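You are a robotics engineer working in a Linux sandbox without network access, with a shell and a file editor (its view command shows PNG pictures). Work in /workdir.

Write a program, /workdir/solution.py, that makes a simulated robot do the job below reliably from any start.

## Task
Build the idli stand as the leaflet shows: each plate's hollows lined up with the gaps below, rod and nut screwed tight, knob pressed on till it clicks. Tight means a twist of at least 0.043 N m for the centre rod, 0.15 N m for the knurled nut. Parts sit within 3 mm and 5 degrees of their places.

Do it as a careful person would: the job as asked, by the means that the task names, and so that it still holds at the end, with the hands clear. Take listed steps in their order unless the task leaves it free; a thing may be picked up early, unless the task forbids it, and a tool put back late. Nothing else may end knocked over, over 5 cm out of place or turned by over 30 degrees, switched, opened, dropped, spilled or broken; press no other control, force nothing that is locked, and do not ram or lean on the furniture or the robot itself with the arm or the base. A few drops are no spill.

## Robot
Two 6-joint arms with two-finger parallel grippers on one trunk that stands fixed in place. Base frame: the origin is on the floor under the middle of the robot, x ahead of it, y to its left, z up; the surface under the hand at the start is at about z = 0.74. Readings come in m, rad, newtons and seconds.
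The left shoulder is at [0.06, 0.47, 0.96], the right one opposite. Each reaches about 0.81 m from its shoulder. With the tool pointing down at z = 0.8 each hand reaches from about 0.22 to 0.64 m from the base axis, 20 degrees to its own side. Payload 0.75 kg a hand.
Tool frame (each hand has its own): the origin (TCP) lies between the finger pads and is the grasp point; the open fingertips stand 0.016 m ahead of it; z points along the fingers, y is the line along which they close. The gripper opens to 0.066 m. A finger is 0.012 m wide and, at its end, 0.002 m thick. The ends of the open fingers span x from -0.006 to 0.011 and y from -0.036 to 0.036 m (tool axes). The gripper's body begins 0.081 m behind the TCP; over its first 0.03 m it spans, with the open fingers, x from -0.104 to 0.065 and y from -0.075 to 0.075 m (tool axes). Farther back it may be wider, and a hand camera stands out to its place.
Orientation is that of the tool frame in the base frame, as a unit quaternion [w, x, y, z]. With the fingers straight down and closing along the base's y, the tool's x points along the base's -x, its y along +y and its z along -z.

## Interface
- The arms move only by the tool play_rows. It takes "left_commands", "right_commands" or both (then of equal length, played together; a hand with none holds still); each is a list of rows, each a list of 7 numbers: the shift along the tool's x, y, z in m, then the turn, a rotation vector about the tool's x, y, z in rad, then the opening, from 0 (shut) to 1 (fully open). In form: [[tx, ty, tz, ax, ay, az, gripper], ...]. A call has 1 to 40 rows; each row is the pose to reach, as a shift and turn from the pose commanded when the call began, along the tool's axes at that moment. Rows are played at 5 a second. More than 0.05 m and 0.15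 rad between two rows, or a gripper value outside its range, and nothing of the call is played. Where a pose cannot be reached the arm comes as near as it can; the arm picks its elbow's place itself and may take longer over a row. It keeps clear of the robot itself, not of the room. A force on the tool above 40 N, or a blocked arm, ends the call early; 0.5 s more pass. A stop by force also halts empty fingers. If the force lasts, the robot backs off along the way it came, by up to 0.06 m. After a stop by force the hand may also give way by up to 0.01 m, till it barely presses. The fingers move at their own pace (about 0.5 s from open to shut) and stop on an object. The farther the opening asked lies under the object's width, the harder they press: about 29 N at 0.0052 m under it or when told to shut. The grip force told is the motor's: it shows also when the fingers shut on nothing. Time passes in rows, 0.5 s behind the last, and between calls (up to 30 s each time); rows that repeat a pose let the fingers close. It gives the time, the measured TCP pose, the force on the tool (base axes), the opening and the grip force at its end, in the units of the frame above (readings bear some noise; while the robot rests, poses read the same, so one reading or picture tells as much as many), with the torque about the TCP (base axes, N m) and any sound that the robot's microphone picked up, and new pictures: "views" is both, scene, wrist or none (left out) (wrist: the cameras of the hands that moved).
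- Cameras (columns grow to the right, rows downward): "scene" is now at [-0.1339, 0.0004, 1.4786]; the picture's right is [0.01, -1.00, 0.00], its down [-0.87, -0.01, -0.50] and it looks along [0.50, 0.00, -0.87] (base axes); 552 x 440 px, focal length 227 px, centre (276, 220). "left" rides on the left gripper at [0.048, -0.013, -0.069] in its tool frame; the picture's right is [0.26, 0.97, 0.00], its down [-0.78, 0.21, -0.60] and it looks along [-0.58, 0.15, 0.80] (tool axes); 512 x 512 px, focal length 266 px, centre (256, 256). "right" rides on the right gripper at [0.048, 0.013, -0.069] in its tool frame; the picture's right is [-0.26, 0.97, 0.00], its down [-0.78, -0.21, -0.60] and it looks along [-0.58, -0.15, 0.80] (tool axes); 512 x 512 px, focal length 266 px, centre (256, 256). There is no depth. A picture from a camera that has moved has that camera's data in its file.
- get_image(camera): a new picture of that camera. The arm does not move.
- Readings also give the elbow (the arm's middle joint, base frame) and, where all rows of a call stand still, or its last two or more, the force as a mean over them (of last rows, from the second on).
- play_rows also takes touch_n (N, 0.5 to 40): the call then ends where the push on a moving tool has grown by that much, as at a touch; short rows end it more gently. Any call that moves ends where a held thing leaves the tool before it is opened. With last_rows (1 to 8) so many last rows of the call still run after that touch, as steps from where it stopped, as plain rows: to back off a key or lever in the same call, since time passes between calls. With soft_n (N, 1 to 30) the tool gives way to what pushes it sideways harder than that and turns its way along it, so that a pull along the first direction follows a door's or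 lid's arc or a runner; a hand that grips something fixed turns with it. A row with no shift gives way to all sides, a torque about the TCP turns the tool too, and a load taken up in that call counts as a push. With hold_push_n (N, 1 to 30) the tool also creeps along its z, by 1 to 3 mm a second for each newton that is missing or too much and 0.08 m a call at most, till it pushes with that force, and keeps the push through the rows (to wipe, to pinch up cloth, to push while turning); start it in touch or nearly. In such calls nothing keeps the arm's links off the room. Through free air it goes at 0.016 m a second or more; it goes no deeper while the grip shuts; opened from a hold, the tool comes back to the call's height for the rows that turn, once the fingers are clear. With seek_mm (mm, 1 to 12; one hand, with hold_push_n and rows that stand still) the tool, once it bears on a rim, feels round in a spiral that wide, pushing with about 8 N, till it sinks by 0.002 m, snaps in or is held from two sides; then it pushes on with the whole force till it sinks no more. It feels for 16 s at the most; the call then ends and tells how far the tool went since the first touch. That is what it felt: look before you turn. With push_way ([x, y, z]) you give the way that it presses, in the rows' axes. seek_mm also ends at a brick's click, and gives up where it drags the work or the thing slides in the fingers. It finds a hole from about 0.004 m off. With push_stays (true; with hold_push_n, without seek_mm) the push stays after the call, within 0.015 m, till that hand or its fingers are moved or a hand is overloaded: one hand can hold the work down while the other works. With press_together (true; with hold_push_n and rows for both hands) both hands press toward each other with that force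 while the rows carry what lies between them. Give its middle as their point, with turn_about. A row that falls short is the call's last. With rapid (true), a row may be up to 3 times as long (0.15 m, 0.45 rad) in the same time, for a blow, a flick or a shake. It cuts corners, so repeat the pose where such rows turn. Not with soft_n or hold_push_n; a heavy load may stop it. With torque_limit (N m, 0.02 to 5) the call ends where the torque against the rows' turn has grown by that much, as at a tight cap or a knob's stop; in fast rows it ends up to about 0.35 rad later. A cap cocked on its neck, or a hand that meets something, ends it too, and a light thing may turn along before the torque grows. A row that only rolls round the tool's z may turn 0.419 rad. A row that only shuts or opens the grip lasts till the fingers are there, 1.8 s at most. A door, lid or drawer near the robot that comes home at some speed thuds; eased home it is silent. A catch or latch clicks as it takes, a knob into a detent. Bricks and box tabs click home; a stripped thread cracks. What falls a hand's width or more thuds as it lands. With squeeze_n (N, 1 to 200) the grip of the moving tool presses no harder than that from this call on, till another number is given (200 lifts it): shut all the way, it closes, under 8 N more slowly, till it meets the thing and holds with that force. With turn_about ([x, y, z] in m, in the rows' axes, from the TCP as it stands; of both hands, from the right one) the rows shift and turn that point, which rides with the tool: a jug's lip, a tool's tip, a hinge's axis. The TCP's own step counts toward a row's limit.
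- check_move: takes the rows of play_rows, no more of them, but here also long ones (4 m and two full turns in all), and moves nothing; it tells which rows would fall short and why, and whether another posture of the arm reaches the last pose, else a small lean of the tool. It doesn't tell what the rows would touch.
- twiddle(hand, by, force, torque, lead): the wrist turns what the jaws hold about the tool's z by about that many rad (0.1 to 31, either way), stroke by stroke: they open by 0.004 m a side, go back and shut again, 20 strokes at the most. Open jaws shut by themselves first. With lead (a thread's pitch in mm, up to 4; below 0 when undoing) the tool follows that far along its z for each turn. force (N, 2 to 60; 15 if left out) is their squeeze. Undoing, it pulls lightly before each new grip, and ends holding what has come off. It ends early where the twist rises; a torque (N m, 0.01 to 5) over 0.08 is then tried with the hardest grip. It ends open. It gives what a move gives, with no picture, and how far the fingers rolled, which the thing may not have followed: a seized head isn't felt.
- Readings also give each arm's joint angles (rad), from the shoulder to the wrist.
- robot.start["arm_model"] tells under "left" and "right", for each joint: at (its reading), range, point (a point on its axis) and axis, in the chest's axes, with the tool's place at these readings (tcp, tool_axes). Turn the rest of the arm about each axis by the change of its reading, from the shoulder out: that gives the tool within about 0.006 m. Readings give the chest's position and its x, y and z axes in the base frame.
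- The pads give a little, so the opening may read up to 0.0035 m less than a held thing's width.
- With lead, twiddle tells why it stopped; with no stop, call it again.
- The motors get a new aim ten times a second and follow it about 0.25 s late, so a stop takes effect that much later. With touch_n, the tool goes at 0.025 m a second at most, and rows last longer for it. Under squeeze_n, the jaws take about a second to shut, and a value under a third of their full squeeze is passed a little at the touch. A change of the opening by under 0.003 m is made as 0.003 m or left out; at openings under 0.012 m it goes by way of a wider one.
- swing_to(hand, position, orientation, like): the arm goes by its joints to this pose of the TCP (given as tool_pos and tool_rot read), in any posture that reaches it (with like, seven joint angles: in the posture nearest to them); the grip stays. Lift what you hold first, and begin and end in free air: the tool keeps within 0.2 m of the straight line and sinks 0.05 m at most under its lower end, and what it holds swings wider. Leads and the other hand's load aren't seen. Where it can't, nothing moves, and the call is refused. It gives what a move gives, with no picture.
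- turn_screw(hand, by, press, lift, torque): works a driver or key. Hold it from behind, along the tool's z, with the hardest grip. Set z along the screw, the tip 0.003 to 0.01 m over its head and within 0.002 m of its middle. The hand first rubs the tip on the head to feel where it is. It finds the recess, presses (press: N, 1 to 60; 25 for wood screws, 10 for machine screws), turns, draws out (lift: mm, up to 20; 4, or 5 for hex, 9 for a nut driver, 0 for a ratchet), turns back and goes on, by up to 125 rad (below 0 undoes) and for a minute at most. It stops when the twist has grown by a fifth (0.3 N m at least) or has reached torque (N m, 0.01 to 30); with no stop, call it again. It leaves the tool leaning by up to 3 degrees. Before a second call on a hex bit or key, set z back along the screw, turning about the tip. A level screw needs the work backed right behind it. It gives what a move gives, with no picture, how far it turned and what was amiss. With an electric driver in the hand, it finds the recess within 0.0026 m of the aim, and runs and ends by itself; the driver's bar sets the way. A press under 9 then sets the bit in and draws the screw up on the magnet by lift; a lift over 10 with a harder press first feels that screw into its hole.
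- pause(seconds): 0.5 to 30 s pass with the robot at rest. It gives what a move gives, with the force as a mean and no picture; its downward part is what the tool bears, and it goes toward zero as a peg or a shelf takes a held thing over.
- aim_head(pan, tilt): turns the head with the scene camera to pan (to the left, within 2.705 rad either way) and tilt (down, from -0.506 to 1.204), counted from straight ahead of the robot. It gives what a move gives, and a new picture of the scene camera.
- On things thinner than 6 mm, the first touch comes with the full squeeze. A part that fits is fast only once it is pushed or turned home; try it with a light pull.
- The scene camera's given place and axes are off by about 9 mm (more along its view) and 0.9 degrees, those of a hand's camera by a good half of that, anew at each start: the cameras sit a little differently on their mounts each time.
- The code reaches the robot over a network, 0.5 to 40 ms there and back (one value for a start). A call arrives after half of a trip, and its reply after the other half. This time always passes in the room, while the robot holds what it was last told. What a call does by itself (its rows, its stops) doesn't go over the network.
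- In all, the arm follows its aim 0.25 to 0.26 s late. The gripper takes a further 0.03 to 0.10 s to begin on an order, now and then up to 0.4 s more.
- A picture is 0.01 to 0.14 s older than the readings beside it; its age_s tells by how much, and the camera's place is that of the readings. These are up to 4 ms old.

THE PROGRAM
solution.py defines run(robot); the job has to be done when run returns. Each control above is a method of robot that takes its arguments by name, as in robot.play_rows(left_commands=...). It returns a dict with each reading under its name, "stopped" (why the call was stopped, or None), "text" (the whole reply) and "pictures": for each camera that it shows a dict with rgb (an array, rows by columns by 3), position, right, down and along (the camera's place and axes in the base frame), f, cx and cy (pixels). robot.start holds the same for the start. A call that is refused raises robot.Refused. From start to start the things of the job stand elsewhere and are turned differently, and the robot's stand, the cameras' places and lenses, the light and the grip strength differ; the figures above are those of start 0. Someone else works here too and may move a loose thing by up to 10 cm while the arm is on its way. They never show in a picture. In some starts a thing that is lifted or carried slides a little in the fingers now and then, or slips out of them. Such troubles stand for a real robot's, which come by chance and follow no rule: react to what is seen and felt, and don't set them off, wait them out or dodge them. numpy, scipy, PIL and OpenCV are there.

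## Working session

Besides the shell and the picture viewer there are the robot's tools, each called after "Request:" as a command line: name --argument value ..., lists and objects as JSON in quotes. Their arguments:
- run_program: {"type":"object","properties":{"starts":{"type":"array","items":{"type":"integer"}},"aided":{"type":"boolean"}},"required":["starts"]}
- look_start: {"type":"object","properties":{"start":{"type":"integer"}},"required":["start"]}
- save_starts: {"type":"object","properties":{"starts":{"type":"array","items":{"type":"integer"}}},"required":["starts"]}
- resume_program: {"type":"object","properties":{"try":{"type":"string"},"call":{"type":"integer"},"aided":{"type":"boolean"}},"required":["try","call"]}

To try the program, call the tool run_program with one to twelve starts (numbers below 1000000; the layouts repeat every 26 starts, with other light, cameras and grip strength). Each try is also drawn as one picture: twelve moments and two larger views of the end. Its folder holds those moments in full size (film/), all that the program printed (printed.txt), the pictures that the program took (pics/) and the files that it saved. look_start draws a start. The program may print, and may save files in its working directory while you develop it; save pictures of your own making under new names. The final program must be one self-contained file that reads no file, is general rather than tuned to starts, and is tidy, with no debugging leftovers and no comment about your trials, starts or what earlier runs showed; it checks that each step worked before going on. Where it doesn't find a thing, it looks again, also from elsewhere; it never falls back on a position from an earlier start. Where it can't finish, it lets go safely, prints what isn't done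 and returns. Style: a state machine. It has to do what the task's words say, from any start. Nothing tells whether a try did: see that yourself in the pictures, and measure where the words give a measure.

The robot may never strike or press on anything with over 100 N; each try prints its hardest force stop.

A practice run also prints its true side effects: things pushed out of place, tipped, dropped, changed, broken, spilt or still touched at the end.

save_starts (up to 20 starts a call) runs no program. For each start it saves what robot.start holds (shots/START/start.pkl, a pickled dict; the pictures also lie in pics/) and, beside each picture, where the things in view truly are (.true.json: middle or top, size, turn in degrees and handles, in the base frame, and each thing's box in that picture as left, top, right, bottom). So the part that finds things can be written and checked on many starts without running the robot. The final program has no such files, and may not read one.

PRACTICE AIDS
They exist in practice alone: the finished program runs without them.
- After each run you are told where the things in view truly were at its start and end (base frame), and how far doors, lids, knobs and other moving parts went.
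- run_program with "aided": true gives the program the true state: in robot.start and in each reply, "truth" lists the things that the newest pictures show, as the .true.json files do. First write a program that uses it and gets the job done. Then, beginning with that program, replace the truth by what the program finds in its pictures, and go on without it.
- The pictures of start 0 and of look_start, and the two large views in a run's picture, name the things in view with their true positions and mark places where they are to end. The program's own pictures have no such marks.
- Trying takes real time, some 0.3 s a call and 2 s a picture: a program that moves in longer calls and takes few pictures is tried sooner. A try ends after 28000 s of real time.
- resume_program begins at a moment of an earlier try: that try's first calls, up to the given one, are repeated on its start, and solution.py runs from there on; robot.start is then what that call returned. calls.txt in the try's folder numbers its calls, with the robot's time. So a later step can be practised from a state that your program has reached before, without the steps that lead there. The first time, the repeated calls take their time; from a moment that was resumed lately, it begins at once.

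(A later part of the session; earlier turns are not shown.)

```bash
cd /workdir && cat src/37_fit.py src/38_find.py src/40_route.py
```

```text
# ---------------------------------------------------- fitting parts to views

RANDOM = np.random.default_rng(0)
LEAST_MATCH = 0.1                            # a part that matches less is not there


def ramp(value, zero, one):
    return np.clip((value - zero) / (one - zero), 0, 1)


def layers(view, finish):
    """Three maps of a picture: how much it looks like this finish, its brightness, and where it is unhidden."""
    if finish not in view.maps:
        colours = cv2.GaussianBlur(view.colours(), (0, 0), 0.7) / FELT_COLOUR[1]
        red, green, blue = np.moveaxis(colours, 2, 0)
        most = colours.max(2)
        grey = ramp((most - colours.min(2)) / (most + 0.1), 0.27, 0.12)
        likeness = {"steel": lambda: np.maximum(grey * ramp(most, 0.55, 1.0), view.rgb.min(2) > 240),
                    "black": lambda: np.maximum(grey * ramp(most, 2.0, 1.4), ramp(most, 0.55, 0.35)),
                    "brass": lambda: ramp((blue + 0.05) / (green + 0.05), 0.66, 0.52),
                    "wood": lambda: ramp((red - green) / (red + green + 0.1), -0.08, 0.08)
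                    * ramp((blue + 0.05) / (green + 0.05), 0.5, 0.62) * (1 - grey)}[finish]()
        clear = np.zeros(most.shape)
        clear[2:-2, 2:-2] = ~view.hidden[2:-2, 2:-2]
        view.maps[finish] = np.dstack([likeness, colours.mean(2), clear]).astype(np.float32)
    return view.maps[finish]


def outline(kind, view, positions, rots):
    """A part's edges in a picture, for many poses: pixels, normals, visible lengths and steps in likeness.

    Bare steel shows its own colour only where it mirrors what is above it.
    """
    edges = kind.edges
    points, first, second = edges[:, :3], edges[:, 3:6], edges[:, 6:9]
    crease, hole = edges[:, 10] > 0, edges[:, 11] > 0
    eye = np.einsum("pji,pj->pi", rots, view.pos - positions)
    sight = unit(eye[:, None] - points)
    facing = [(sight * normal).sum(2) for normal in (first, second)]
    seen = [facing[0] > 0.03, (facing[1] > 0.03) & ~hole]
    shows = np.where(crease, seen[0] | seen[1], seen[0] ^ seen[1])
    slim = np.where(hole, facing[0], np.where(seen[0] & seen[1], np.minimum(*facing), 1))
    if kind in (NUT, KNOB):
        reach = -points[:, 2] / np.where(np.abs(sight[..., 2]) > 1e-6, sight[..., 2], 1e-6)
        shows &= (reach < 0) | (flat(points + sight * reach[..., None]) > kind.radius - 0.5 * MM)
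    if kind.finish == "steel":
        up = view.up @ rots
        rise = np.einsum("pni,pi->pn", sight, up)
        seen = [s * ramp(2 * f * (up @ n.T) - rise, -0.1, 0.2) for s, f, n in zip(seen, facing, (first, second))]
    across = np.cross(unit(np.cross(first, second)), sight)
    to_camera = view.axes @ rots
    local = (points - eye[:, None]) @ to_camera.transpose(0, 2, 1)
    level = local[..., :2] / np.maximum(local[..., 2:], 1e-3)
    turned = across @ to_camera.transpose(0, 2, 1)
    normals = unit(turned[..., :2] - level * turned[..., 2:])
    lengths = shows * ramp(slim, 0.1, 0.3) * edges[:, 9] * np.linalg.norm(across, axis=2)
    return view.centre + view.f * level, normals, lengths, seen[0] * 1.0 - seen[1]


def scores(kind, views, positions, rots, reach):
    """For many poses, the length of edge that the pictures bear out, and the most that they could."""
    gained, possible = np.zeros(len(positions)), np.zeros(len(positions))
    for view, first in itertools.product(views, range(0, len(positions), 150)):
        batch = slice(first, first + 150)
        pixels, normals, lengths, steps = outline(kind, view, positions[batch], rots[batch])
        gap = normals * max(1.2, reach * view.f / np.linalg.norm(positions[0] - view.pos))
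        inner, outer = (sample(layers(view, kind.finish), pixels + sign * gap) for sign in (-1, 1))
        lengths = lengths * inner[..., 2] * outer[..., 2]
        contrast = np.abs(inner[..., 1] - outer[..., 1]) / (inner[..., 1] + outer[..., 1] + 0.2)
        worth = steps * (inner[..., 0] - outer[..., 0]) - view.toll * np.abs(steps) + 0.6 * contrast / (contrast + 0.1) - 0.2
        gained[batch] += (lengths * worth).sum(1)
        possible[batch] += (lengths * (0.75 * np.abs(steps) + 0.3)).sum(1)
    return gained, possible


def moved(positions, rots, changes):
    """Poses after shifts, tips about the base's x and y, and turns about their own axes."""
    tips, turns = (Rotation.from_rotvec(changes[:, 3:] * which).as_matrix() for which in ([1, 1, 0], [0, 0, 1]))
    return positions + changes[:, :3], tips @ rots @ turns


def search(guesses, views, spread, count=400):
    """The best pose within about this spread of one of the guesses."""
    kind, spread = guesses[0].kind, np.asarray(spread, float)
    positions, rots = np.array([g.pos for g in guesses]), np.array([g.rot for g in guesses])
    picks = np.arange(count) % len(guesses)
    changes = RANDOM.uniform(-1, 1, (count, 6)) * spread * (np.arange(count) >= len(guesses))[:, None]
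    step = np.minimum(spread / 2, [2.5 * MM] * 3 + [0.2, 0.2, 0.06])
    for reach, keep in zip(np.array([2.2, 1.8, 1.5, 1.2, 1.0, 0.8, 0.6, 0.5]) * MM, (24, 16, 12, 10, 8, 6, 4, 1)):
        positions, rots = moved(positions[picks], rots[picks], changes)
        best = np.argsort(-scores(kind, views, positions, rots, reach)[0])[:keep]
        picks = np.tile(best, 120 // keep)
        changes = RANDOM.normal(size=(len(picks), 6)) * step * (reach / (2.2 * MM)) ** 1.3
        changes[:keep] = 0
    return rated(Part(kind, positions[best[0]], rots[best[0]]), views)


def rated(part, views):
    gained, possible = scores(part.kind, views, part.pos[None], part.rot[None], 0.6 * MM)
    part.score, part.match = gained[0], gained[0] / max(possible[0], 40.0)
    return part


def polish(part, views, doubt, prior=None):
    """Fit the part's edges to a fraction of a pixel; doubt says how far it may leave the prior pose."""
    kind, prior, doubt = part.kind, prior or part, np.maximum(doubt, 1e-6)
    tip = np.cross(prior.axis, part.axis)
    change = np.r_[part.pos - prior.pos, tip[:2], vector_of((rot_of(tip) @ prior.rot).T @ part.rot)[2]]
    change = change * (doubt > 1e-6)
    nudges = np.vstack([np.zeros(6), np.eye(6) * 1e-5])
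    for reach in (2.0, 1.5, 1.0):
        rows, misses, weights = [], [], []
        for view in views:
            pixels, normals, lengths, steps = outline(kind, view, *moved(prior.pos, prior.rot, change + nudges))
            image = layers(view, kind.finish)
            inner, outer = (sample(image, pixels[0] + sign * 2 * normals[0]) for sign in (-1, 1))
            way = normals[0] * np.where(outer[:, 1] > inner[:, 1], 1, -1)[:, None]
            offsets, slopes = rising_edges(image[..., 1].copy(), pixels[0], way, reach)
            strength = np.clip(slopes / (inner[:, 1] + outer[:, 1] + 0.2) / 0.05, 0, 1)
            rows.append(((pixels[1:] - pixels[0]) * way).sum(2).T / 1e-5)
            misses.append(offsets)
            weights.append(np.minimum(lengths[0], 1) * inner[:, 2] * outer[:, 2] * strength ** 2
                           * (0.3 + 0.7 * np.abs(steps[0])))
        rows, misses, weights, step = np.vstack(rows), np.concatenate(misses), np.concatenate(weights), np.zeros(6)
        for _ in range(4):
            weighted = rows.T * weights / (1 + ((misses - rows @ step) / (0.4 * reach)) ** 2)
            step = np.linalg.solve(weighted @ rows + np.diag(doubt ** -2), weighted @ misses - change / doubt ** 2)
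        change = change + step
    positions, rots = moved(prior.pos, prior.rot, change[None])
    return rated(Part(kind, positions[0], rots[0]), views)


# ------------------------------------------------------------ finding parts

CELL = 2 * MM
LYING = [rot_z(a) @ rot_y(tilt) for tilt in np.arange(30, 151, 30) * DEG for a in np.arange(12) * 30 * DEG]
UPSIDE_DOWN = rot_y(np.pi)
TURNS = [rot_z(a) for a in np.arange(0, 120, 5) * DEG]
GREY = (WASHER, NUT, KNOB)                   # these take a close look to tell apart


class Map:
    """The table from above, put together from pictures."""
    CORNER = np.array([-0.23, -0.54])

    def __init__(self, world, views):
        self.world, self.layers, self.axes = world, {}, rot_z(world.board[2])[:2, :2]
        level = (np.moveaxis(np.mgrid[:280, :540], 0, 2) * CELL + self.CORNER) @ self.axes.T + world.board[:2]
        self.points = np.dstack([level, world.floor(level) + 12 * MM]).astype(np.float32)
        self.sources = [(view, view.project(self.points).astype(np.float32),
                         np.float32((view.pos[2] - BOARD_Z) / ((view.pos - self.points) ** 2).sum(2))) for view in views]

    def likeness(self, finish):
        if finish not in self.layers:
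            total, weights = 0.0, 1e-3
            for view, pixels, weight in self.sources:
                seen = sample(layers(view, finish), pixels)
                view.maps.clear()
                total, weights = total + weight * seen[..., 2] * seen[..., 0], weights + weight * seen[..., 2]
            self.layers[finish] = (total / weights).astype(np.float32)
        return self.layers[finish]

    def uncovered(self, columns, margin=3 * MM):
        free = np.ones(self.points.shape[:2], np.uint8)
        cells = ((columns[:, :2] - self.world.board[:2]) @ self.axes - self.CORNER) / CELL
        for (row, column), radius in zip(cells, (columns[:, 2] + margin) / CELL):
            cv2.circle(free, (round(column), round(row)), round(radius), 0, -1)
        return free > 0

    def spots(self, likeness, within, circles, count, least, turns=(0.0,)):
        """Up to count places, each with a turn, where this footprint of circles stands out."""
        grid = np.moveaxis(np.mgrid[-42:43, -42:43], 0, 2) * CELL
        ratings = []
        for turn in turns:
            centres = circles[:, :2] @ rot_z(turn - self.world.board[2])[:2, :2].T
            distance = (flat(grid[:, :, None] - centres) - circles[:, 2]).min(2)
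            inside, around = distance < -2 * MM, np.abs(distance - 5 * MM) < 2.5 * MM
            ratings.append(cv2.filter2D(likeness.astype(np.float32), -1, inside / inside.sum() - around / around.sum()))
        rating, found = np.max(ratings, axis=0) * within, []
        while len(found) < count and rating.max() > least:
            cell = np.unravel_index(rating.argmax(), rating.shape)
            found.append((self.points[cell].astype(float), turns[np.argmax([r[cell] for r in ratings])]))
            rating[flat(self.points - self.points[cell]) < 1.3 * (flat(circles) + circles[:, 2]).max() + 3 * MM] = 0
        return found

    def sightings(self, kind, count):
        """What looks like a part of this kind and is not a known thing."""
        world, ahead = self.world, self.points[..., 0]
        likeness = np.maximum(self.likeness("steel"), self.likeness("black")) if kind in GREY else self.likeness(kind.finish)
        likeness = likeness * self.uncovered(world.columns(), 4 * MM) * (ahead > world.front - 0.02 * (kind is SLEEVE))
        within = world.inside(self.points) > 0.02 if kind is SOCKET else ahead < world.board[0] + 0.24
        circles = np.array([[0, 0, kind.extent + 2 * MM]]) if kind is not FOOT else Part(kind, UP).columns()
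        turns = np.arange(0, 120, 8) * DEG if kind is FOOT else (0.0,)
        found = self.spots(likeness, within, circles, count, 0.3 if kind.period else 0.15, turns)
        return [world.resting(kind, place, rot_z(turn)) for place, turn in found]

    def table_front(self):
        """The x at which the wood begins."""
        wooden = np.median(self.likeness("wood"), axis=1) > 0.5
        return self.points[wooden.argmax(), :, 0].mean() + 2 * MM

    def leaflet(self):
        """Columns along the front of the tall, pale thing behind the board."""
        pale = (self.likeness("steel") > 0.5) & self.uncovered(self.world.columns(), 8 * MM)
        pale = ndimage.binary_opening(pale & (self.points[..., 0] > self.world.board[0] + FELT_HALF[0]), np.ones((12, 20)))
        fronts = [self.points[strip.argmax(), 8 * k] for k, strip in enumerate(pale.T[::8]) if strip.any()]
        return np.array([[x + 0.02, y, 0.02, LEAFLET_TOP] for x, y, _ in fronts]).reshape(-1, 4)

    def pegs(self):
        """Columns for the small wooden pegs on the felt."""
        free = (self.world.inside(self.points) > 15 * MM) & self.uncovered(self.world.columns(), 7 * MM)
        found = self.spots(self.likeness("wood"), free, np.array([[0, 0, 5 * MM]]), 12, 0.13)
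        return np.array([[x, y, 4 * MM, PEG_TOP] for (x, y, _), _ in found]).reshape(-1, 4)


def hide(view, parts, margin=7 * MM):
    """Mark the pixels that these parts cover as hidden."""
    mask = view.hidden.astype(np.uint8)
    for part in parts:
        spheres = part.spheres()
        centres = part.pos + spheres[:, :3] @ part.rot.T
        depths = (centres - view.pos) @ view.axes[2]
        for pixel, depth, radius in zip(view.project(centres), depths, spheres[:, 3] + margin):
            if depth > 0.03:
                cv2.circle(mask, pixel.round().astype(int).tolist(), int(1.3 * view.f * radius / depth) + 2, 1, -1)
    view.hidden, view.maps = mask > 0, {}


def locate(world, kind, place, views, within=6 * MM):
    """The pose, among all that such a part can lie in about this place, that best explains the views."""
    upright = world.resting(kind, place, np.eye(3))
    if kind.period:
        level = search([Part(kind, upright.pos, rot) for rot in TURNS], views, [within, within, 0, 0, 0, 0.05], 1500)
        tipped = search([level], views, [0.004, 0.004, 0.008, 0.22, 0.22, 0.2], 1500)
    else:
        guesses = [upright] + [Part(kind, at_height(place, PEG_TOP - 1 * MM))] * (kind is WASHER)
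        level = search(guesses, views, [within, within, 0, 0, 0, 0], 300)
        guesses = guesses if kind in (WASHER, SOCKET) else [world.resting(kind, place, rot) for rot in LYING + [UPSIDE_DOWN] * 4]
        tipped = search(guesses, views, [within, within, 0.003, 0.25, 0.25, 0], 4000)
    turn = 0.1 * (kind.period > 0)
    level = polish(level, views, [0.003, 0.003, 0.4 * MM, 0, 0, turn])
    tipped = polish(tipped, views, [0.003, 0.003, 0.002, 0.1, 0.1, turn])
    return tipped if tipped.score > 1.1 * level.score + 3 else level


# ------------------------------------------------------------------ routes

VIEW_RAY = unit(np.array([0.0, -0.45, 1.0]))  # where in the picture the fingers hide least


def arm_spheres(arm, q, opening, load=None):
    """Spheres that fill the fingers, from their tips, the hand, what it holds and the forearm."""
    (elbow, wrist, pos), rot = arm.links_at(q)
    fingers = [[x, sign * (opening / 2 + y), z, r] for x, y, z, r in FINGER_BODY for sign in (-1, 1)]
    local = np.vstack([fingers, arm.body] + ([] if load is None else [load]))
    forearm = [[*(wrist + (elbow - wrist) * t), 0.045] for t in np.linspace(0, 1, 7)]
    return np.vstack([np.c_[pos + local[:, :3] @ rot.T, local[:, 3]], forearm])


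def raised(arm, q, z):
    """The same posture with the tool lifted to z, drawn in as far as reach demands."""
    pos, rot = arm.pose_at(q)
    inward = unit(at_height(SHOULDER[arm.side] - pos, 0))
    for back in np.arange(0, 0.2, 0.015):
        lifted = arm.joints_for(at_height(pos, max(z, pos[2])) + inward * back, rot)
        if lifted is not None and np.abs(lifted - q)[3:].max() < 1.5:
            return lifted
    lifted = q.copy()
    lifted[1] -= max(z - pos[2], 0) / flat(pos - SHOULDER[arm.side])
    return lifted


def route(arm, world, goal, load=None):
    """Rows that take the arm to these joints clear of everything; None if there are none."""
    columns = world.columns()

    def room(q):
        if q is not arm.aim and arm.platform_room(q, forward(arm.side, q)[0]) < 0:
            return -1.0
        return world.room(arm_spheres(arm, q, max(arm.opening, arm.gap), load), columns)

    def leg(start, end):
        if np.abs(end - start).max() < 1e-3:
            return []
        return arm.line_path(start, *arm.pose_at(end), step=0.028) or arm.joint_path(start, end)

    def way_out(q, z):
        """From q up to the height z: at once, or else after a first step up or back."""
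        pos, rot = arm.pose_at(q)
        least = min(room(q) - 3 * MM, 0.012)
        for step in (None, 0.05 * UP, -0.03 * rot[:, 2], -0.06 * rot[:, 2]):
            drawn = q if step is None else arm.joints_for(pos + step, rot)
            if drawn is not None:
                rows = leg(q, drawn) + leg(drawn, raised(arm, drawn, z))
                if all(room(row) > least for row in rows):
                    return [q] + rows
        return None

    for z in (0.0, 0.85, 0.9, 0.96, 1.02, 1.08, 1.14, 1.2):
        rise, sink = way_out(arm.aim, z), way_out(goal, z)
        if rise and sink:
            across = arm.joint_path(rise[-1], sink[-1])
            wanted = 0.025 if z or len(across) > 3 else min(room(arm.aim) - 3 * MM, room(goal) - 3 * MM, 0.025)
            if all(room(q) > wanted for q in across[:-1]):
                return rise[1:] + across + sink[-2::-1]
    return None


def travel(arm, world, goal, load=None):
    if arm.drift > 12:
        arm.sync()
    path = route(arm, world, goal, load)
    if path is None:
        raise Trouble("no clear way for the %s arm" % arm.side)
    arm.trim[:] = 0
    arm.follow(path)
    arm.learn()


def viewpoints(arm, world, target, distance, lowest=35 * DEG):
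    """Clear postures that look at the target, each with the direction of its view."""
    place, axes = arm.camera_in_tool()
    outward, columns, found = bearing(target - SHOULDER[arm.side]), world.columns(), []
    for yaw in outward + np.arange(-1.5, 1.51, 0.25):
        for tilt in (-0.15, 0.05, 0.25, 0.45, 0.65):
            rot = tool_rot(yaw, tilt)
            ray = rot @ (VIEW_RAY @ axes)
            q = arm.joints_for(target - ray * distance - rot @ place, rot)
            if (q is not None and -ray[2] > np.sin(lowest)
                    and world.room(arm_spheres(arm, q, FULL_OPENING), columns) > 0.02):
                found.append((q, ray))
    return found
```

```bash
cd /workdir && cat src/45_plan.py src/50_hands.py
```

```text
# ----------------------------------------------------------------- grasping

ORDER = [FOOT, ROD] + [PLATE, SLEEVE] * 5 + [WASHER, NUT, KNOB]
ROD_TOP = 0.205                              # over the board, with the rod screwed home
COLLAR_TOP = 0.038
TIP_LENGTH = 12 * MM                         # of the rod's plain tip, above its thread
THREAD_RUN = 7.5 * MM                        # from where a thread catches till it is home
KNOB_DEPTH = 9 * MM                          # how far the knob slips over the tip before it has to be pressed
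PITCHES = np.arange(-24, 25) * 0.13          # of the tool against a part's axis
AZIMUTHS = np.arange(36) * 10 * DEG
HOVER = 45 * MM
COLLAR_TURN = 0.9                            # the most that the rod is turned in one grasp of its collar


def carried(hold, pos, rot):
    """Where a part that is held like this lies at this pose of the tool."""
    return Part(hold.kind, pos + rot @ hold.pos, rot @ hold.rot)


def hold_of(part, pos, rot):
    """The part in the frame of a tool that closes on it: centred, and square to the pads."""
    place, axes = rot.T @ (part.pos - pos), rot.T @ part.rot
    if part.kind.two_ways and axes[2, 2] > 0:
        axes = axes @ UPSIDE_DOWN
    square = rot_y(np.arctan2(axes[0, 2], axes[2, 2]))
    if part.kind.period:
        square = turn_onto(axes[:, 2], square[:, 2]) @ axes
    return Part(part.kind, place * [1, 0, 1], square)


def tool_for(hold, goal):
    """The pose of the tool that brings a held part to the goal."""
    rot = goal.rot @ hold.rot.T
    return goal.pos - rot @ hold.pos, rot


def opening_for(kind):
    return 2 * kind.radius + 15 * MM


def effort(arm, world, columns, pos, rot, rises, opening):
    """What it costs to work at this pose and to rise from it; infinite where the arm can't or would touch."""
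    postures = []
    for rise in rises:
        q = arm.joints_for(pos + rise * UP, rot)
        if q is None or (postures and np.abs(q - postures[-1]).max() > 1.0):
            return np.inf
        postures.append(q)
    spheres = arm_spheres(arm, postures[0], opening)
    tips = world.room(spheres[:4], columns)
    body = min(world.room(spheres[4:], columns), arm.platform_room(postures[0], pos) - 4 * MM)
    if tips < 0 or body < 4 * MM:
        return np.inf
    _, _, elbow, twist, bend, roll = np.abs(postures).T
    strain = (3 * np.maximum(0.8 - elbow, 0) + 4 * np.maximum(0.7 - bend, 0) + 0.3 * twist
              + 0.1 * roll + 2 * np.maximum(roll - 2.4, 0))
    return strain.max() + 0.5 * ramp(tips, 4 * MM, 0) + ramp(body, 15 * MM, 4 * MM) + 0.5 * (rot[2, 0] > 0.1)


@dataclass
class Plan:
    """How an arm takes a part, and the pose that it is to bring it to."""
    arm: Arm
    part: Part
    pos: np.ndarray
    rot: np.ndarray
    cost: float
    goal: Part = None
    goals: list = None                       # all the poses that would do
    rise: float = HOVER                      # the height that the part comes down from
    final: bool = True

    @property
    def hold(self):
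        return hold_of(self.part, self.pos, self.rot)


def grasps(arm, world, part):
    """The clear ways for this arm to take the part, the easiest first; nearer its top, if there is no room lower down."""
    kind, columns, found = part.kind, world.columns(ignore=[part]), []
    lean = part.rot.T @ UP
    rises = (0, HOVER + 15 * MM * (kind is ROD))
    for extra, height in enumerate(np.array([3.5] if kind.period else [1.5, 3.0, 4.5]) * MM):
        for azimuth in AZIMUTHS + bearing(lean):
            if abs(heading(azimuth + np.pi / 2) @ lean) > 0.15:
                continue
            for pitch in PITCHES[(PITCHES > -0.1) & (PITCHES < 1)] if kind.period else PITCHES:
                rot = part.rot @ tool_rot(azimuth, pitch)
                if rot[2, 2] < -0.45:
                    pos = part.pos + height * UP - rot @ GRIP
                    cost = effort(arm, world, columns, pos, rot, rises, opening_for(kind)) + extra
                    cost += 4 * max(abs(pitch - 0.1) - 0.2, 0) * (kind is ROD)    # to keep its collar in sight
                    if cost < np.inf:
                        found.append(Plan(arm, part, pos, rot, cost))
        if found:
            break
    return sorted(found, key=lambda plan: plan.cost)


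def turned(goal):
    """The poses of a part that all fill the same place."""
    turns = np.arange(3) * goal.kind.period if goal.kind.period else AZIMUTHS
    return [Part(goal.kind, goal.pos, rot_z(turn) @ goal.rot) for turn in turns]


def placing(arm, world, hold, goals, rise=HOVER, ignore=()):
    """Among these poses the one that the held part is brought down to most easily, and the cost."""
    columns, best = world.columns(ignore), (np.inf, None)
    for goal in goals:
        pos, rot = tool_for(hold, goal)
        cost = effort(arm, world, columns, pos, rot, np.linspace(0, rise, 2 + int(rise / 0.06)), opening_for(hold.kind))
        if cost < best[0]:
            best = cost, goal
    return best


def cheapest(world, options, goals, rise=HOVER):
    """Among these grasps the one that makes for the easiest move to one of the goals; None if none does."""
    known, best = {}, None
    for plan in sorted(options, key=lambda plan: plan.cost):
        if best is not None and plan.cost > best.cost:
            break
        hold = plan.hold
        key = plan.arm, tuple(hold.rot.round(2).flat)
        if key not in known:
            known[key] = placing(plan.arm, world, hold, goals, rise, [plan.part])
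        cost, goal = known[key]
        if goal is not None and (best is None or plan.cost + cost < best.cost):
            best = Plan(plan.arm, plan.part, plan.pos, plan.rot, plan.cost + cost, goal, goals, rise)
    return best


def collar_grasp(arm, world, collar):
    """The easiest way to take the rod's collar and swing round with it."""
    options = grasps(arm, world, collar)
    for plan in options:
        turned_on = Part(COLLAR, collar.pos, rot_z(-COLLAR_TURN) @ plan.rot @ plan.hold.rot)
        plan.cost += placing(arm, world, plan.hold, [turned_on], 0.0)[0] + 2 * abs(plan.rot[2, 2] + 0.6)
    plan = min(options, key=lambda plan: plan.cost, default=None)
    if plan is None or plan.cost == np.inf:
        raise Trouble("the rod's collar is out of reach")
    return plan


# ----------------------------------------------------------------- planning

def seat(built, kind):
    """The pose in which the next part first rests on the stand, and how far above it the rod ends."""
    foot = built[0]
    if kind is ROD:
        return Part(kind, at_height(foot.pos, BOARD_Z + FOOT.rest + FOOT.above + ROD.below)), 0.0
    top = BOARD_Z + ROD_TOP
    stack = BOARD_Z + COLLAR_TOP + sum(part.kind.below + part.kind.above for part in built[2:])
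    bottom = {NUT: stack + THREAD_RUN, KNOB: top - KNOB_DEPTH}.get(kind, stack)
    plates = sum(part.kind is PLATE for part in built)
    return Part(kind, at_height(foot.pos, bottom + kind.below), rot_z(foot.yaw + (plates + 1) * 60 * DEG)), top - bottom


def board_grid(world, step=0.01):
    grid = np.mgrid[-0.16:0.161:step, -0.42:0.421:step].reshape(2, -1).T
    return at_height(world.board, BOARD_Z) + grid @ rot_z(world.board[2]).T[:2]


def gaps(points, columns):
    """How far each point lies from the nearest of these columns."""
    return (flat(points[:, None, :2] - columns[:, :2]) - columns[:, 2]).min(1, initial=1.0)


def keep_off(kind):
    """How far from the stand's axis a loose part has to lie to be picked up later."""
    return PLATE.extent + kind.extent + (6 if kind.period else 20) * MM


def choose_site(arms, world):
    """Where to build: one arm must work there from straight above, and the other must reach it."""
    points = board_grid(world)
    reach = np.array([flat(points - SHOULDER[arm.side]) for arm in arms])
    near, far = reach.min(0), reach.max(0)
    cost = (200 * np.maximum(near - 0.535, 0) + 15 * np.maximum(near - 0.5, 0) + 60 * np.maximum(far - 0.72, 0)
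            + 10 * np.maximum(far - 0.66, 0) + 0.7 * (reach.argmin(0) > 0))
    for part in world.loose:
        lack = keep_off(part.kind) - flat(points - part.pos)
        if part.kind not in (FOOT, ROD):
            cost += (lack > 0) * {WASHER: 50, PLATE: 8}.get(part.kind, 1) + 0.4 * ramp(lack, -0.04, 0)
    fixed = np.vstack([world.posts] + [part.columns() for part in world.loose if part.kind in (ROD, WASHER)])
    for point in points[np.argsort(cost)[:300]]:
        feet = stances(world, FOOT, point, 0.0)[:12]
        room = [min(world.inside(legs).min() - 4 * MM, gaps(legs, fixed).min() - 8 * MM) - legs[0, 2]
                for legs in (foot.columns() for foot in feet)]
        if max(room) > 0 and gaps(point[None], fixed)[0] > 0.04:
            return feet[np.argmax(room)]
    raise Trouble("there is no room for the stand")


def crowds(part, site):
    """Whether the part lies where the stand is to be."""
    return part.kind not in (FOOT, ROD) and flat(part.pos - site.pos) < keep_off(part.kind) - 3 * MM


def cramped(arms, world, part, site):
    """Whether the stand, once it is built, will keep the hands from the part."""
    if world.built or part.kind in (FOOT, ROD) or flat(part.pos - site.pos) > 0.25:
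        return False
    later = copy.copy(world)
    later.posts = np.vstack([world.posts, [*site.pos[:2], PLATE.extent, BOARD_Z + ROD_TOP - 0.04]])
    later.loose = [other for other in world.loose if other.kind not in (FOOT, ROD)]
    return all(len(grasps(arm, later, part)) < 8 for arm in arms)


def spare_spots(arm, world, part, site):
    """Free places on the board for this part, the handiest for this arm first."""
    points = board_grid(world, 0.02)
    room = np.minimum(gaps(points, world.columns(ignore=[part])) - 10 * MM, world.inside(points) - 10 * MM) - part.kind.extent
    clear = flat(points - site.pos) - keep_off(part.kind) - 0.02
    cost = (np.abs(flat(points - SHOULDER[arm.side]) - 0.46) + 2 * np.maximum(0.05 - room, 0)
            + np.maximum(0.08 - clear, 0) + 0.2 * flat(points - part.pos))
    spots = []
    for k in np.argsort(cost):
        if min(room[k], clear[k]) > 0 and all(flat(points[k] - spot) > 0.05 for spot in spots) and len(spots) < 4:
            spots.append(points[k])
    return spots


def stances(world, kind, spot, tilt):
    """The poses in which such a part can rest on this spot, tipped over by tilt."""
    stance = world.resting(kind, spot, rot_y(tilt))
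    return [Part(kind, stance.pos, rot_z(a) @ stance.rot) for a in AZIMUTHS]


def resting_tilts(kind):
    """How far a part may be tipped over when it is put down, the best first."""
    return np.array([0] if kind.period else [94, -94] if kind is ROD else [0, 90, -90, 180]) * DEG


def put_aside(arms, world, part, site, useful, anyway=True):
    """A plan that sets the part down elsewhere, as upright as it can, and if it can such that it is useful there."""
    options = {arm: grasps(arm, world, part) for arm in arms}
    others = copy.copy(world)
    others.loose = [other for other in world.loose if other is not part]
    fallback = None
    for tilt in resting_tilts(part.kind):
        for arm in sorted(arms, key=lambda arm: flat(part.pos - SHOULDER[arm.side])):
            for spot in spare_spots(arm, world, part, site) if options[arm] else ():
                plan = cheapest(world, options[arm], stances(world, part.kind, spot, tilt))
                if plan is not None:
                    plan.final, fallback = False, fallback or plan
                    if useful(others, plan.goal):
                        return plan
    return fallback if anyway else None


def clearing_plan(arms, world, site):
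    """A plan that moves a part that is in the stand's way; None if there is nothing to be done."""
    def roomy(others, moved):
        return not cramped(arms, others, moved, site)

    for part in world.loose:
        if crowds(part, site) or (part.kind is not PLATE and cramped(arms, world, part, site)):
            plan = put_aside(arms, world, part, site, roomy, anyway=crowds(part, site))
            if plan is not None:
                return plan
    return None


def way_down(world, plan, hold, site):
    """A plan that puts the held part down on a free place, as upright as it can, or else where it came from."""
    arm, part = plan.arm, plan.part
    choices = (stances(world, part.kind, spot, tilt) for tilt in resting_tilts(part.kind)
               for spot in spare_spots(arm, world, part, site))
    goals = next((goals for goals in choices if placing(arm, world, hold, goals)[1]), [part])
    return Plan(arm, part, plan.pos, plan.rot, 0.0, goals[0], goals, final=False)


def fetch_plan(arms, world, parts, goal, rise, site):
    """How to bring one of these parts to the goal, or first to a better place; None if there is no way."""
    def direct(world, parts):
        options = [plan for part in parts for arm in arms for plan in grasps(arm, world, part)]
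        for plan in options:
            plan.cost += 3 * ramp(flat(plan.part.pos - site.pos), 0.15, 0.25)    # the nearest first, while the stand is low
        return cheapest(world, options, turned(goal), rise + HOVER)

    plan = direct(world, parts)
    for part in parts:
        plan = plan or put_aside(arms, world, part, site, lambda others, moved: direct(others, [moved]))
    return plan
# ----------------------------------------------------------------- handling

TIGHT = {ROD: 0.043, NUT: 0.15}              # N m
TWIST_MARGIN = 0.015
BEARING = 5.5                                # N; this keeps the foot from turning along
FAST_STEP, SLOW_STEP = 0.4, 0.03             # rad a row; after a stop in fast rows the wrist swings back
STROKE = 2.7                                 # how far the wrist rolls to either side when screwing
TOUCH = 5.5                                  # N; friction alone reads as less while an arm sinks
FINGER_END = np.array([9, 0, 16]) * MM       # the corner of the shut fingers that presses


def load_of(hold):
    """Spheres that fill a held part, in the tool frame."""
    spheres = hold.spheres()
    return np.c_[hold.pos + spheres[:, :3] @ hold.rot.T, spheres[:, 3]]


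def go_to(arm, world, pos, rot, hold=None):
    goal = arm.joints_for(pos, rot)
    if goal is None:
        raise Trouble("a pose is out of reach")
    travel(arm, world, goal, hold and load_of(hold))


def look_at(arm, world, target, distance, earlier=None):
    """A close picture of the target: from above, or from well aside of an earlier one."""
    def cost(choice):
        q, ray = choice
        aspect = angle_between(ray, -UP) if earlier is None else abs(angle_between(ray, target - earlier.pos) - 0.7)
        return 2 * aspect + 0.3 * np.abs(q - arm.aim).max() + 0.2 * abs(q[5])

    arm.opening = FULL_OPENING
    for farther in (0.0, 0.05, 0.1):
        for q, _ in sorted(viewpoints(arm, world, target, distance + farther), key=cost)[:8]:
            if route(arm, world, q):
                travel(arm, world, q)
                return arm.look()
    raise Trouble("the %s arm finds no place to look from" % arm.side)


def holds(arm, kind):
    return abs(arm.gap + 1 * MM - 2 * kind.radius) < 2.5 * MM


def check_hold(arm, kind):
    if not holds(arm, kind):
        raise Trouble("the %s is not in the fingers" % kind.name)


def close_on(arm, part, pos, rot):
    """Come down on the part with the fingers just wide enough, and shut them; gives the hold."""
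    arm.opening = opening_for(part.kind)
    arm.line(pos + 20 * MM * UP, rot, step=0.012)
    arm.settle(pos + 20 * MM * UP, rot, within=(1.5 * MM, 1.5 * MM, 2.5 * MM))
    arm.line(pos + 3 * MM * UP, rot, step=0.007)
    arm.settle(pos + 0.5 * MM * UP, rot)
    arm.grip(0)
    check_hold(arm, part.kind)
    return hold_of(part, arm.pos, arm.rot)


def seen_hold(hold, view):
    """The hold as this picture of the hand shows it. Now and then a part slides down or pivots between the pads."""
    views, grip = [hand_view(view)], GRIP - hold.pos
    slide, pivot = (30, 0.1) if hold.kind is ROD else (9, 0.3)
    doubt = np.array([0.5 * MM, 0.2 * MM, 0.5 * MM, 0.005, 0.03, 0.1 * (hold.kind.period > 0)])
    slid = [Part(hold.kind, GRIP - rot_y(angle) @ (grip + hold.axis * way * MM), rot_y(angle) @ hold.rot)
            for way in range(-3, slide + 1) for angle in np.linspace(-pivot, pivot, 21)]
    kept = polish(search([hold], views, doubt * [2, 1, 2, 1, 0.5, 1], 300), views, doubt, hold)
    found = polish(search(slid, views, doubt * [1, 1, 1, 1, 0.4, 1], 3000), views, doubt)
    if found.score > kept.score + 15 and found.match > 3 * LEAST_MATCH:
        return found
    return kept if kept.match > LEAST_MATCH else hold


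def between_legs(foot, eye, collar):
    """The least shift of the hand that shows the rod's collar against the felt, not against the foot."""
    behind = collar + (collar - eye) * (collar[2] - BOARD_Z) / (eye[2] - collar[2])
    spots = [foot.pos + 0.05 * heading(foot.yaw + a * DEG) for a in (60, 180, 300)]
    return min((at_height(spot - behind, 0) for spot in spots), key=flat)


def lower(arm, pos, rot, step=2 * MM):
    """Step down till the tool is at this height, steering it after each free step; False if something holds it up."""
    z = arm.pose_at(arm.aim)[0][2]
    stalled = arm.pos[2] - z > 6 * MM
    while arm.pos[2] > pos[2] + 0.5 * MM:
        before, drop = arm.pos[2], np.clip(z - pos[2], 2 * MM, step)
        if before - z > 12 * MM or (stalled and arm.push > TOUCH) or arm.joints_for(at_height(pos, z - drop), rot) is None:
            return False
        z -= drop
        arm.line(at_height(pos, z), rot, step=max(step / 2, 4 * MM), free=False)
        stalled = before - arm.pos[2] < drop / 2
        if not stalled and arm.push < TOUCH:
            arm.learn()
            z = arm.pos[2]
    return True


def work_down(arm, pos, rot, step):
    """Lower a part on the rod; where it sits up on an edge, stir it lightly in widening circles till it slips on."""
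    for radius in np.array([1.0, 1.7, 2.5]) * MM:
        if lower(arm, pos, rot, step):
            return True
        centre = at_height(pos, max(arm.pose_at(arm.aim)[0][2], arm.pos[2] - 4 * MM))
        circle = np.vstack([ring(8) * radius * np.minimum(np.arange(1, 9) / 3, 1)[:, None], np.zeros(3)])
        path = [arm.joints_for(centre + offset, rot) for offset in circle]
        arm.follow([q for q in path if q is not None])
    return lower(arm, pos, rot, step)


def slide_on(arm, pos, rot, rise):
    """Bring the held part over the rod's tip and down to its seat, rise lower; tells whether it got there."""
    for height, step in ((rise + 6 * MM, 5 * MM), (rise - 7 * MM, 3 * MM), (rise - 30 * MM, 6 * MM),
                         (14 * MM, 25 * MM), (3 * MM, 4 * MM)):
        if not work_down(arm, pos + max(height, 3 * MM) * UP, rot, step):
            break
    else:
        lower(arm, pos - 5 * MM * UP, rot, step=3 * MM)
    return -4 * MM < arm.pos[2] - pos[2] < min(10 * MM, rise - 5 * MM)


def aims(count, radius):
    """Offsets for one try after another: none at first, and then all round."""
    return np.vstack([np.zeros(3), ring(count) @ rot_z(RANDOM.uniform(0, 2 * np.pi)) * radius])


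def let_go(arm):
    """Ease off, open the fingers and draw them clear."""
    arm.bear_down(0, arm.q)
    if not arm.opening:
        arm.grip(arm.gap + 16 * MM)
    back = unit(UP - arm.rot[:, 2]) if arm.rot[2, 2] > -0.9 else UP
    for way, distance in ((back, HOVER), (UP, HOVER), (UP, HOVER / 2)):
        path = arm.line_path(arm.aim, arm.pos + way * distance, arm.rot, step=0.012)
        if path:
            arm.follow(path)
            arm.learn()
            return


def from_above(arm, part):
    """The pose in which a stroke on the rod or the nut begins."""
    rot = tool_rot(bearing(part.pos - SHOULDER[arm.side]), 0, -STROKE)
    return part.pos + UP * (GRIP[2] + (8 * MM if part.kind is ROD else 1.5 * MM)), rot


def stroke(arm, part, span, step):
    """Screw the part in by span, bearing down so that the foot stays; gives the turn, and whether it was too tight."""
    arm.settle(*from_above(arm, part))
    arm.grip(0)
    check_hold(arm, part.kind)
    start = arm.rolled
    arm.bear_down(BEARING, arm.q)
    tight = bool(arm.roll(span, step, torque_limit=TIGHT[part.kind] + TWIST_MARGIN)["stopped"])
    arm.bear_down(0, arm.q)
    turn = arm.rolled - start
    arm.grip(2 * part.kind.radius + 10 * MM)
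    arm.roll(-turn)
    return turn, tight


def swivel(arm, centre, span, **options):
    """Swing the tool slowly round an upright axis, the way that screws in, bearing down; True if a twist ended it."""
    turns = [rot_z(-angle) for angle in np.arange(1, span / SLOW_STEP) * SLOW_STEP]
    path = [arm.joints_for(centre + turn @ (arm.pos - centre), turn @ arm.rot) for turn in turns]
    arm.bear_down(BEARING, arm.q)
    return bool(arm.follow(list(itertools.takewhile(lambda q: q is not None, path)), force=BEARING, **options)["stopped"])
```

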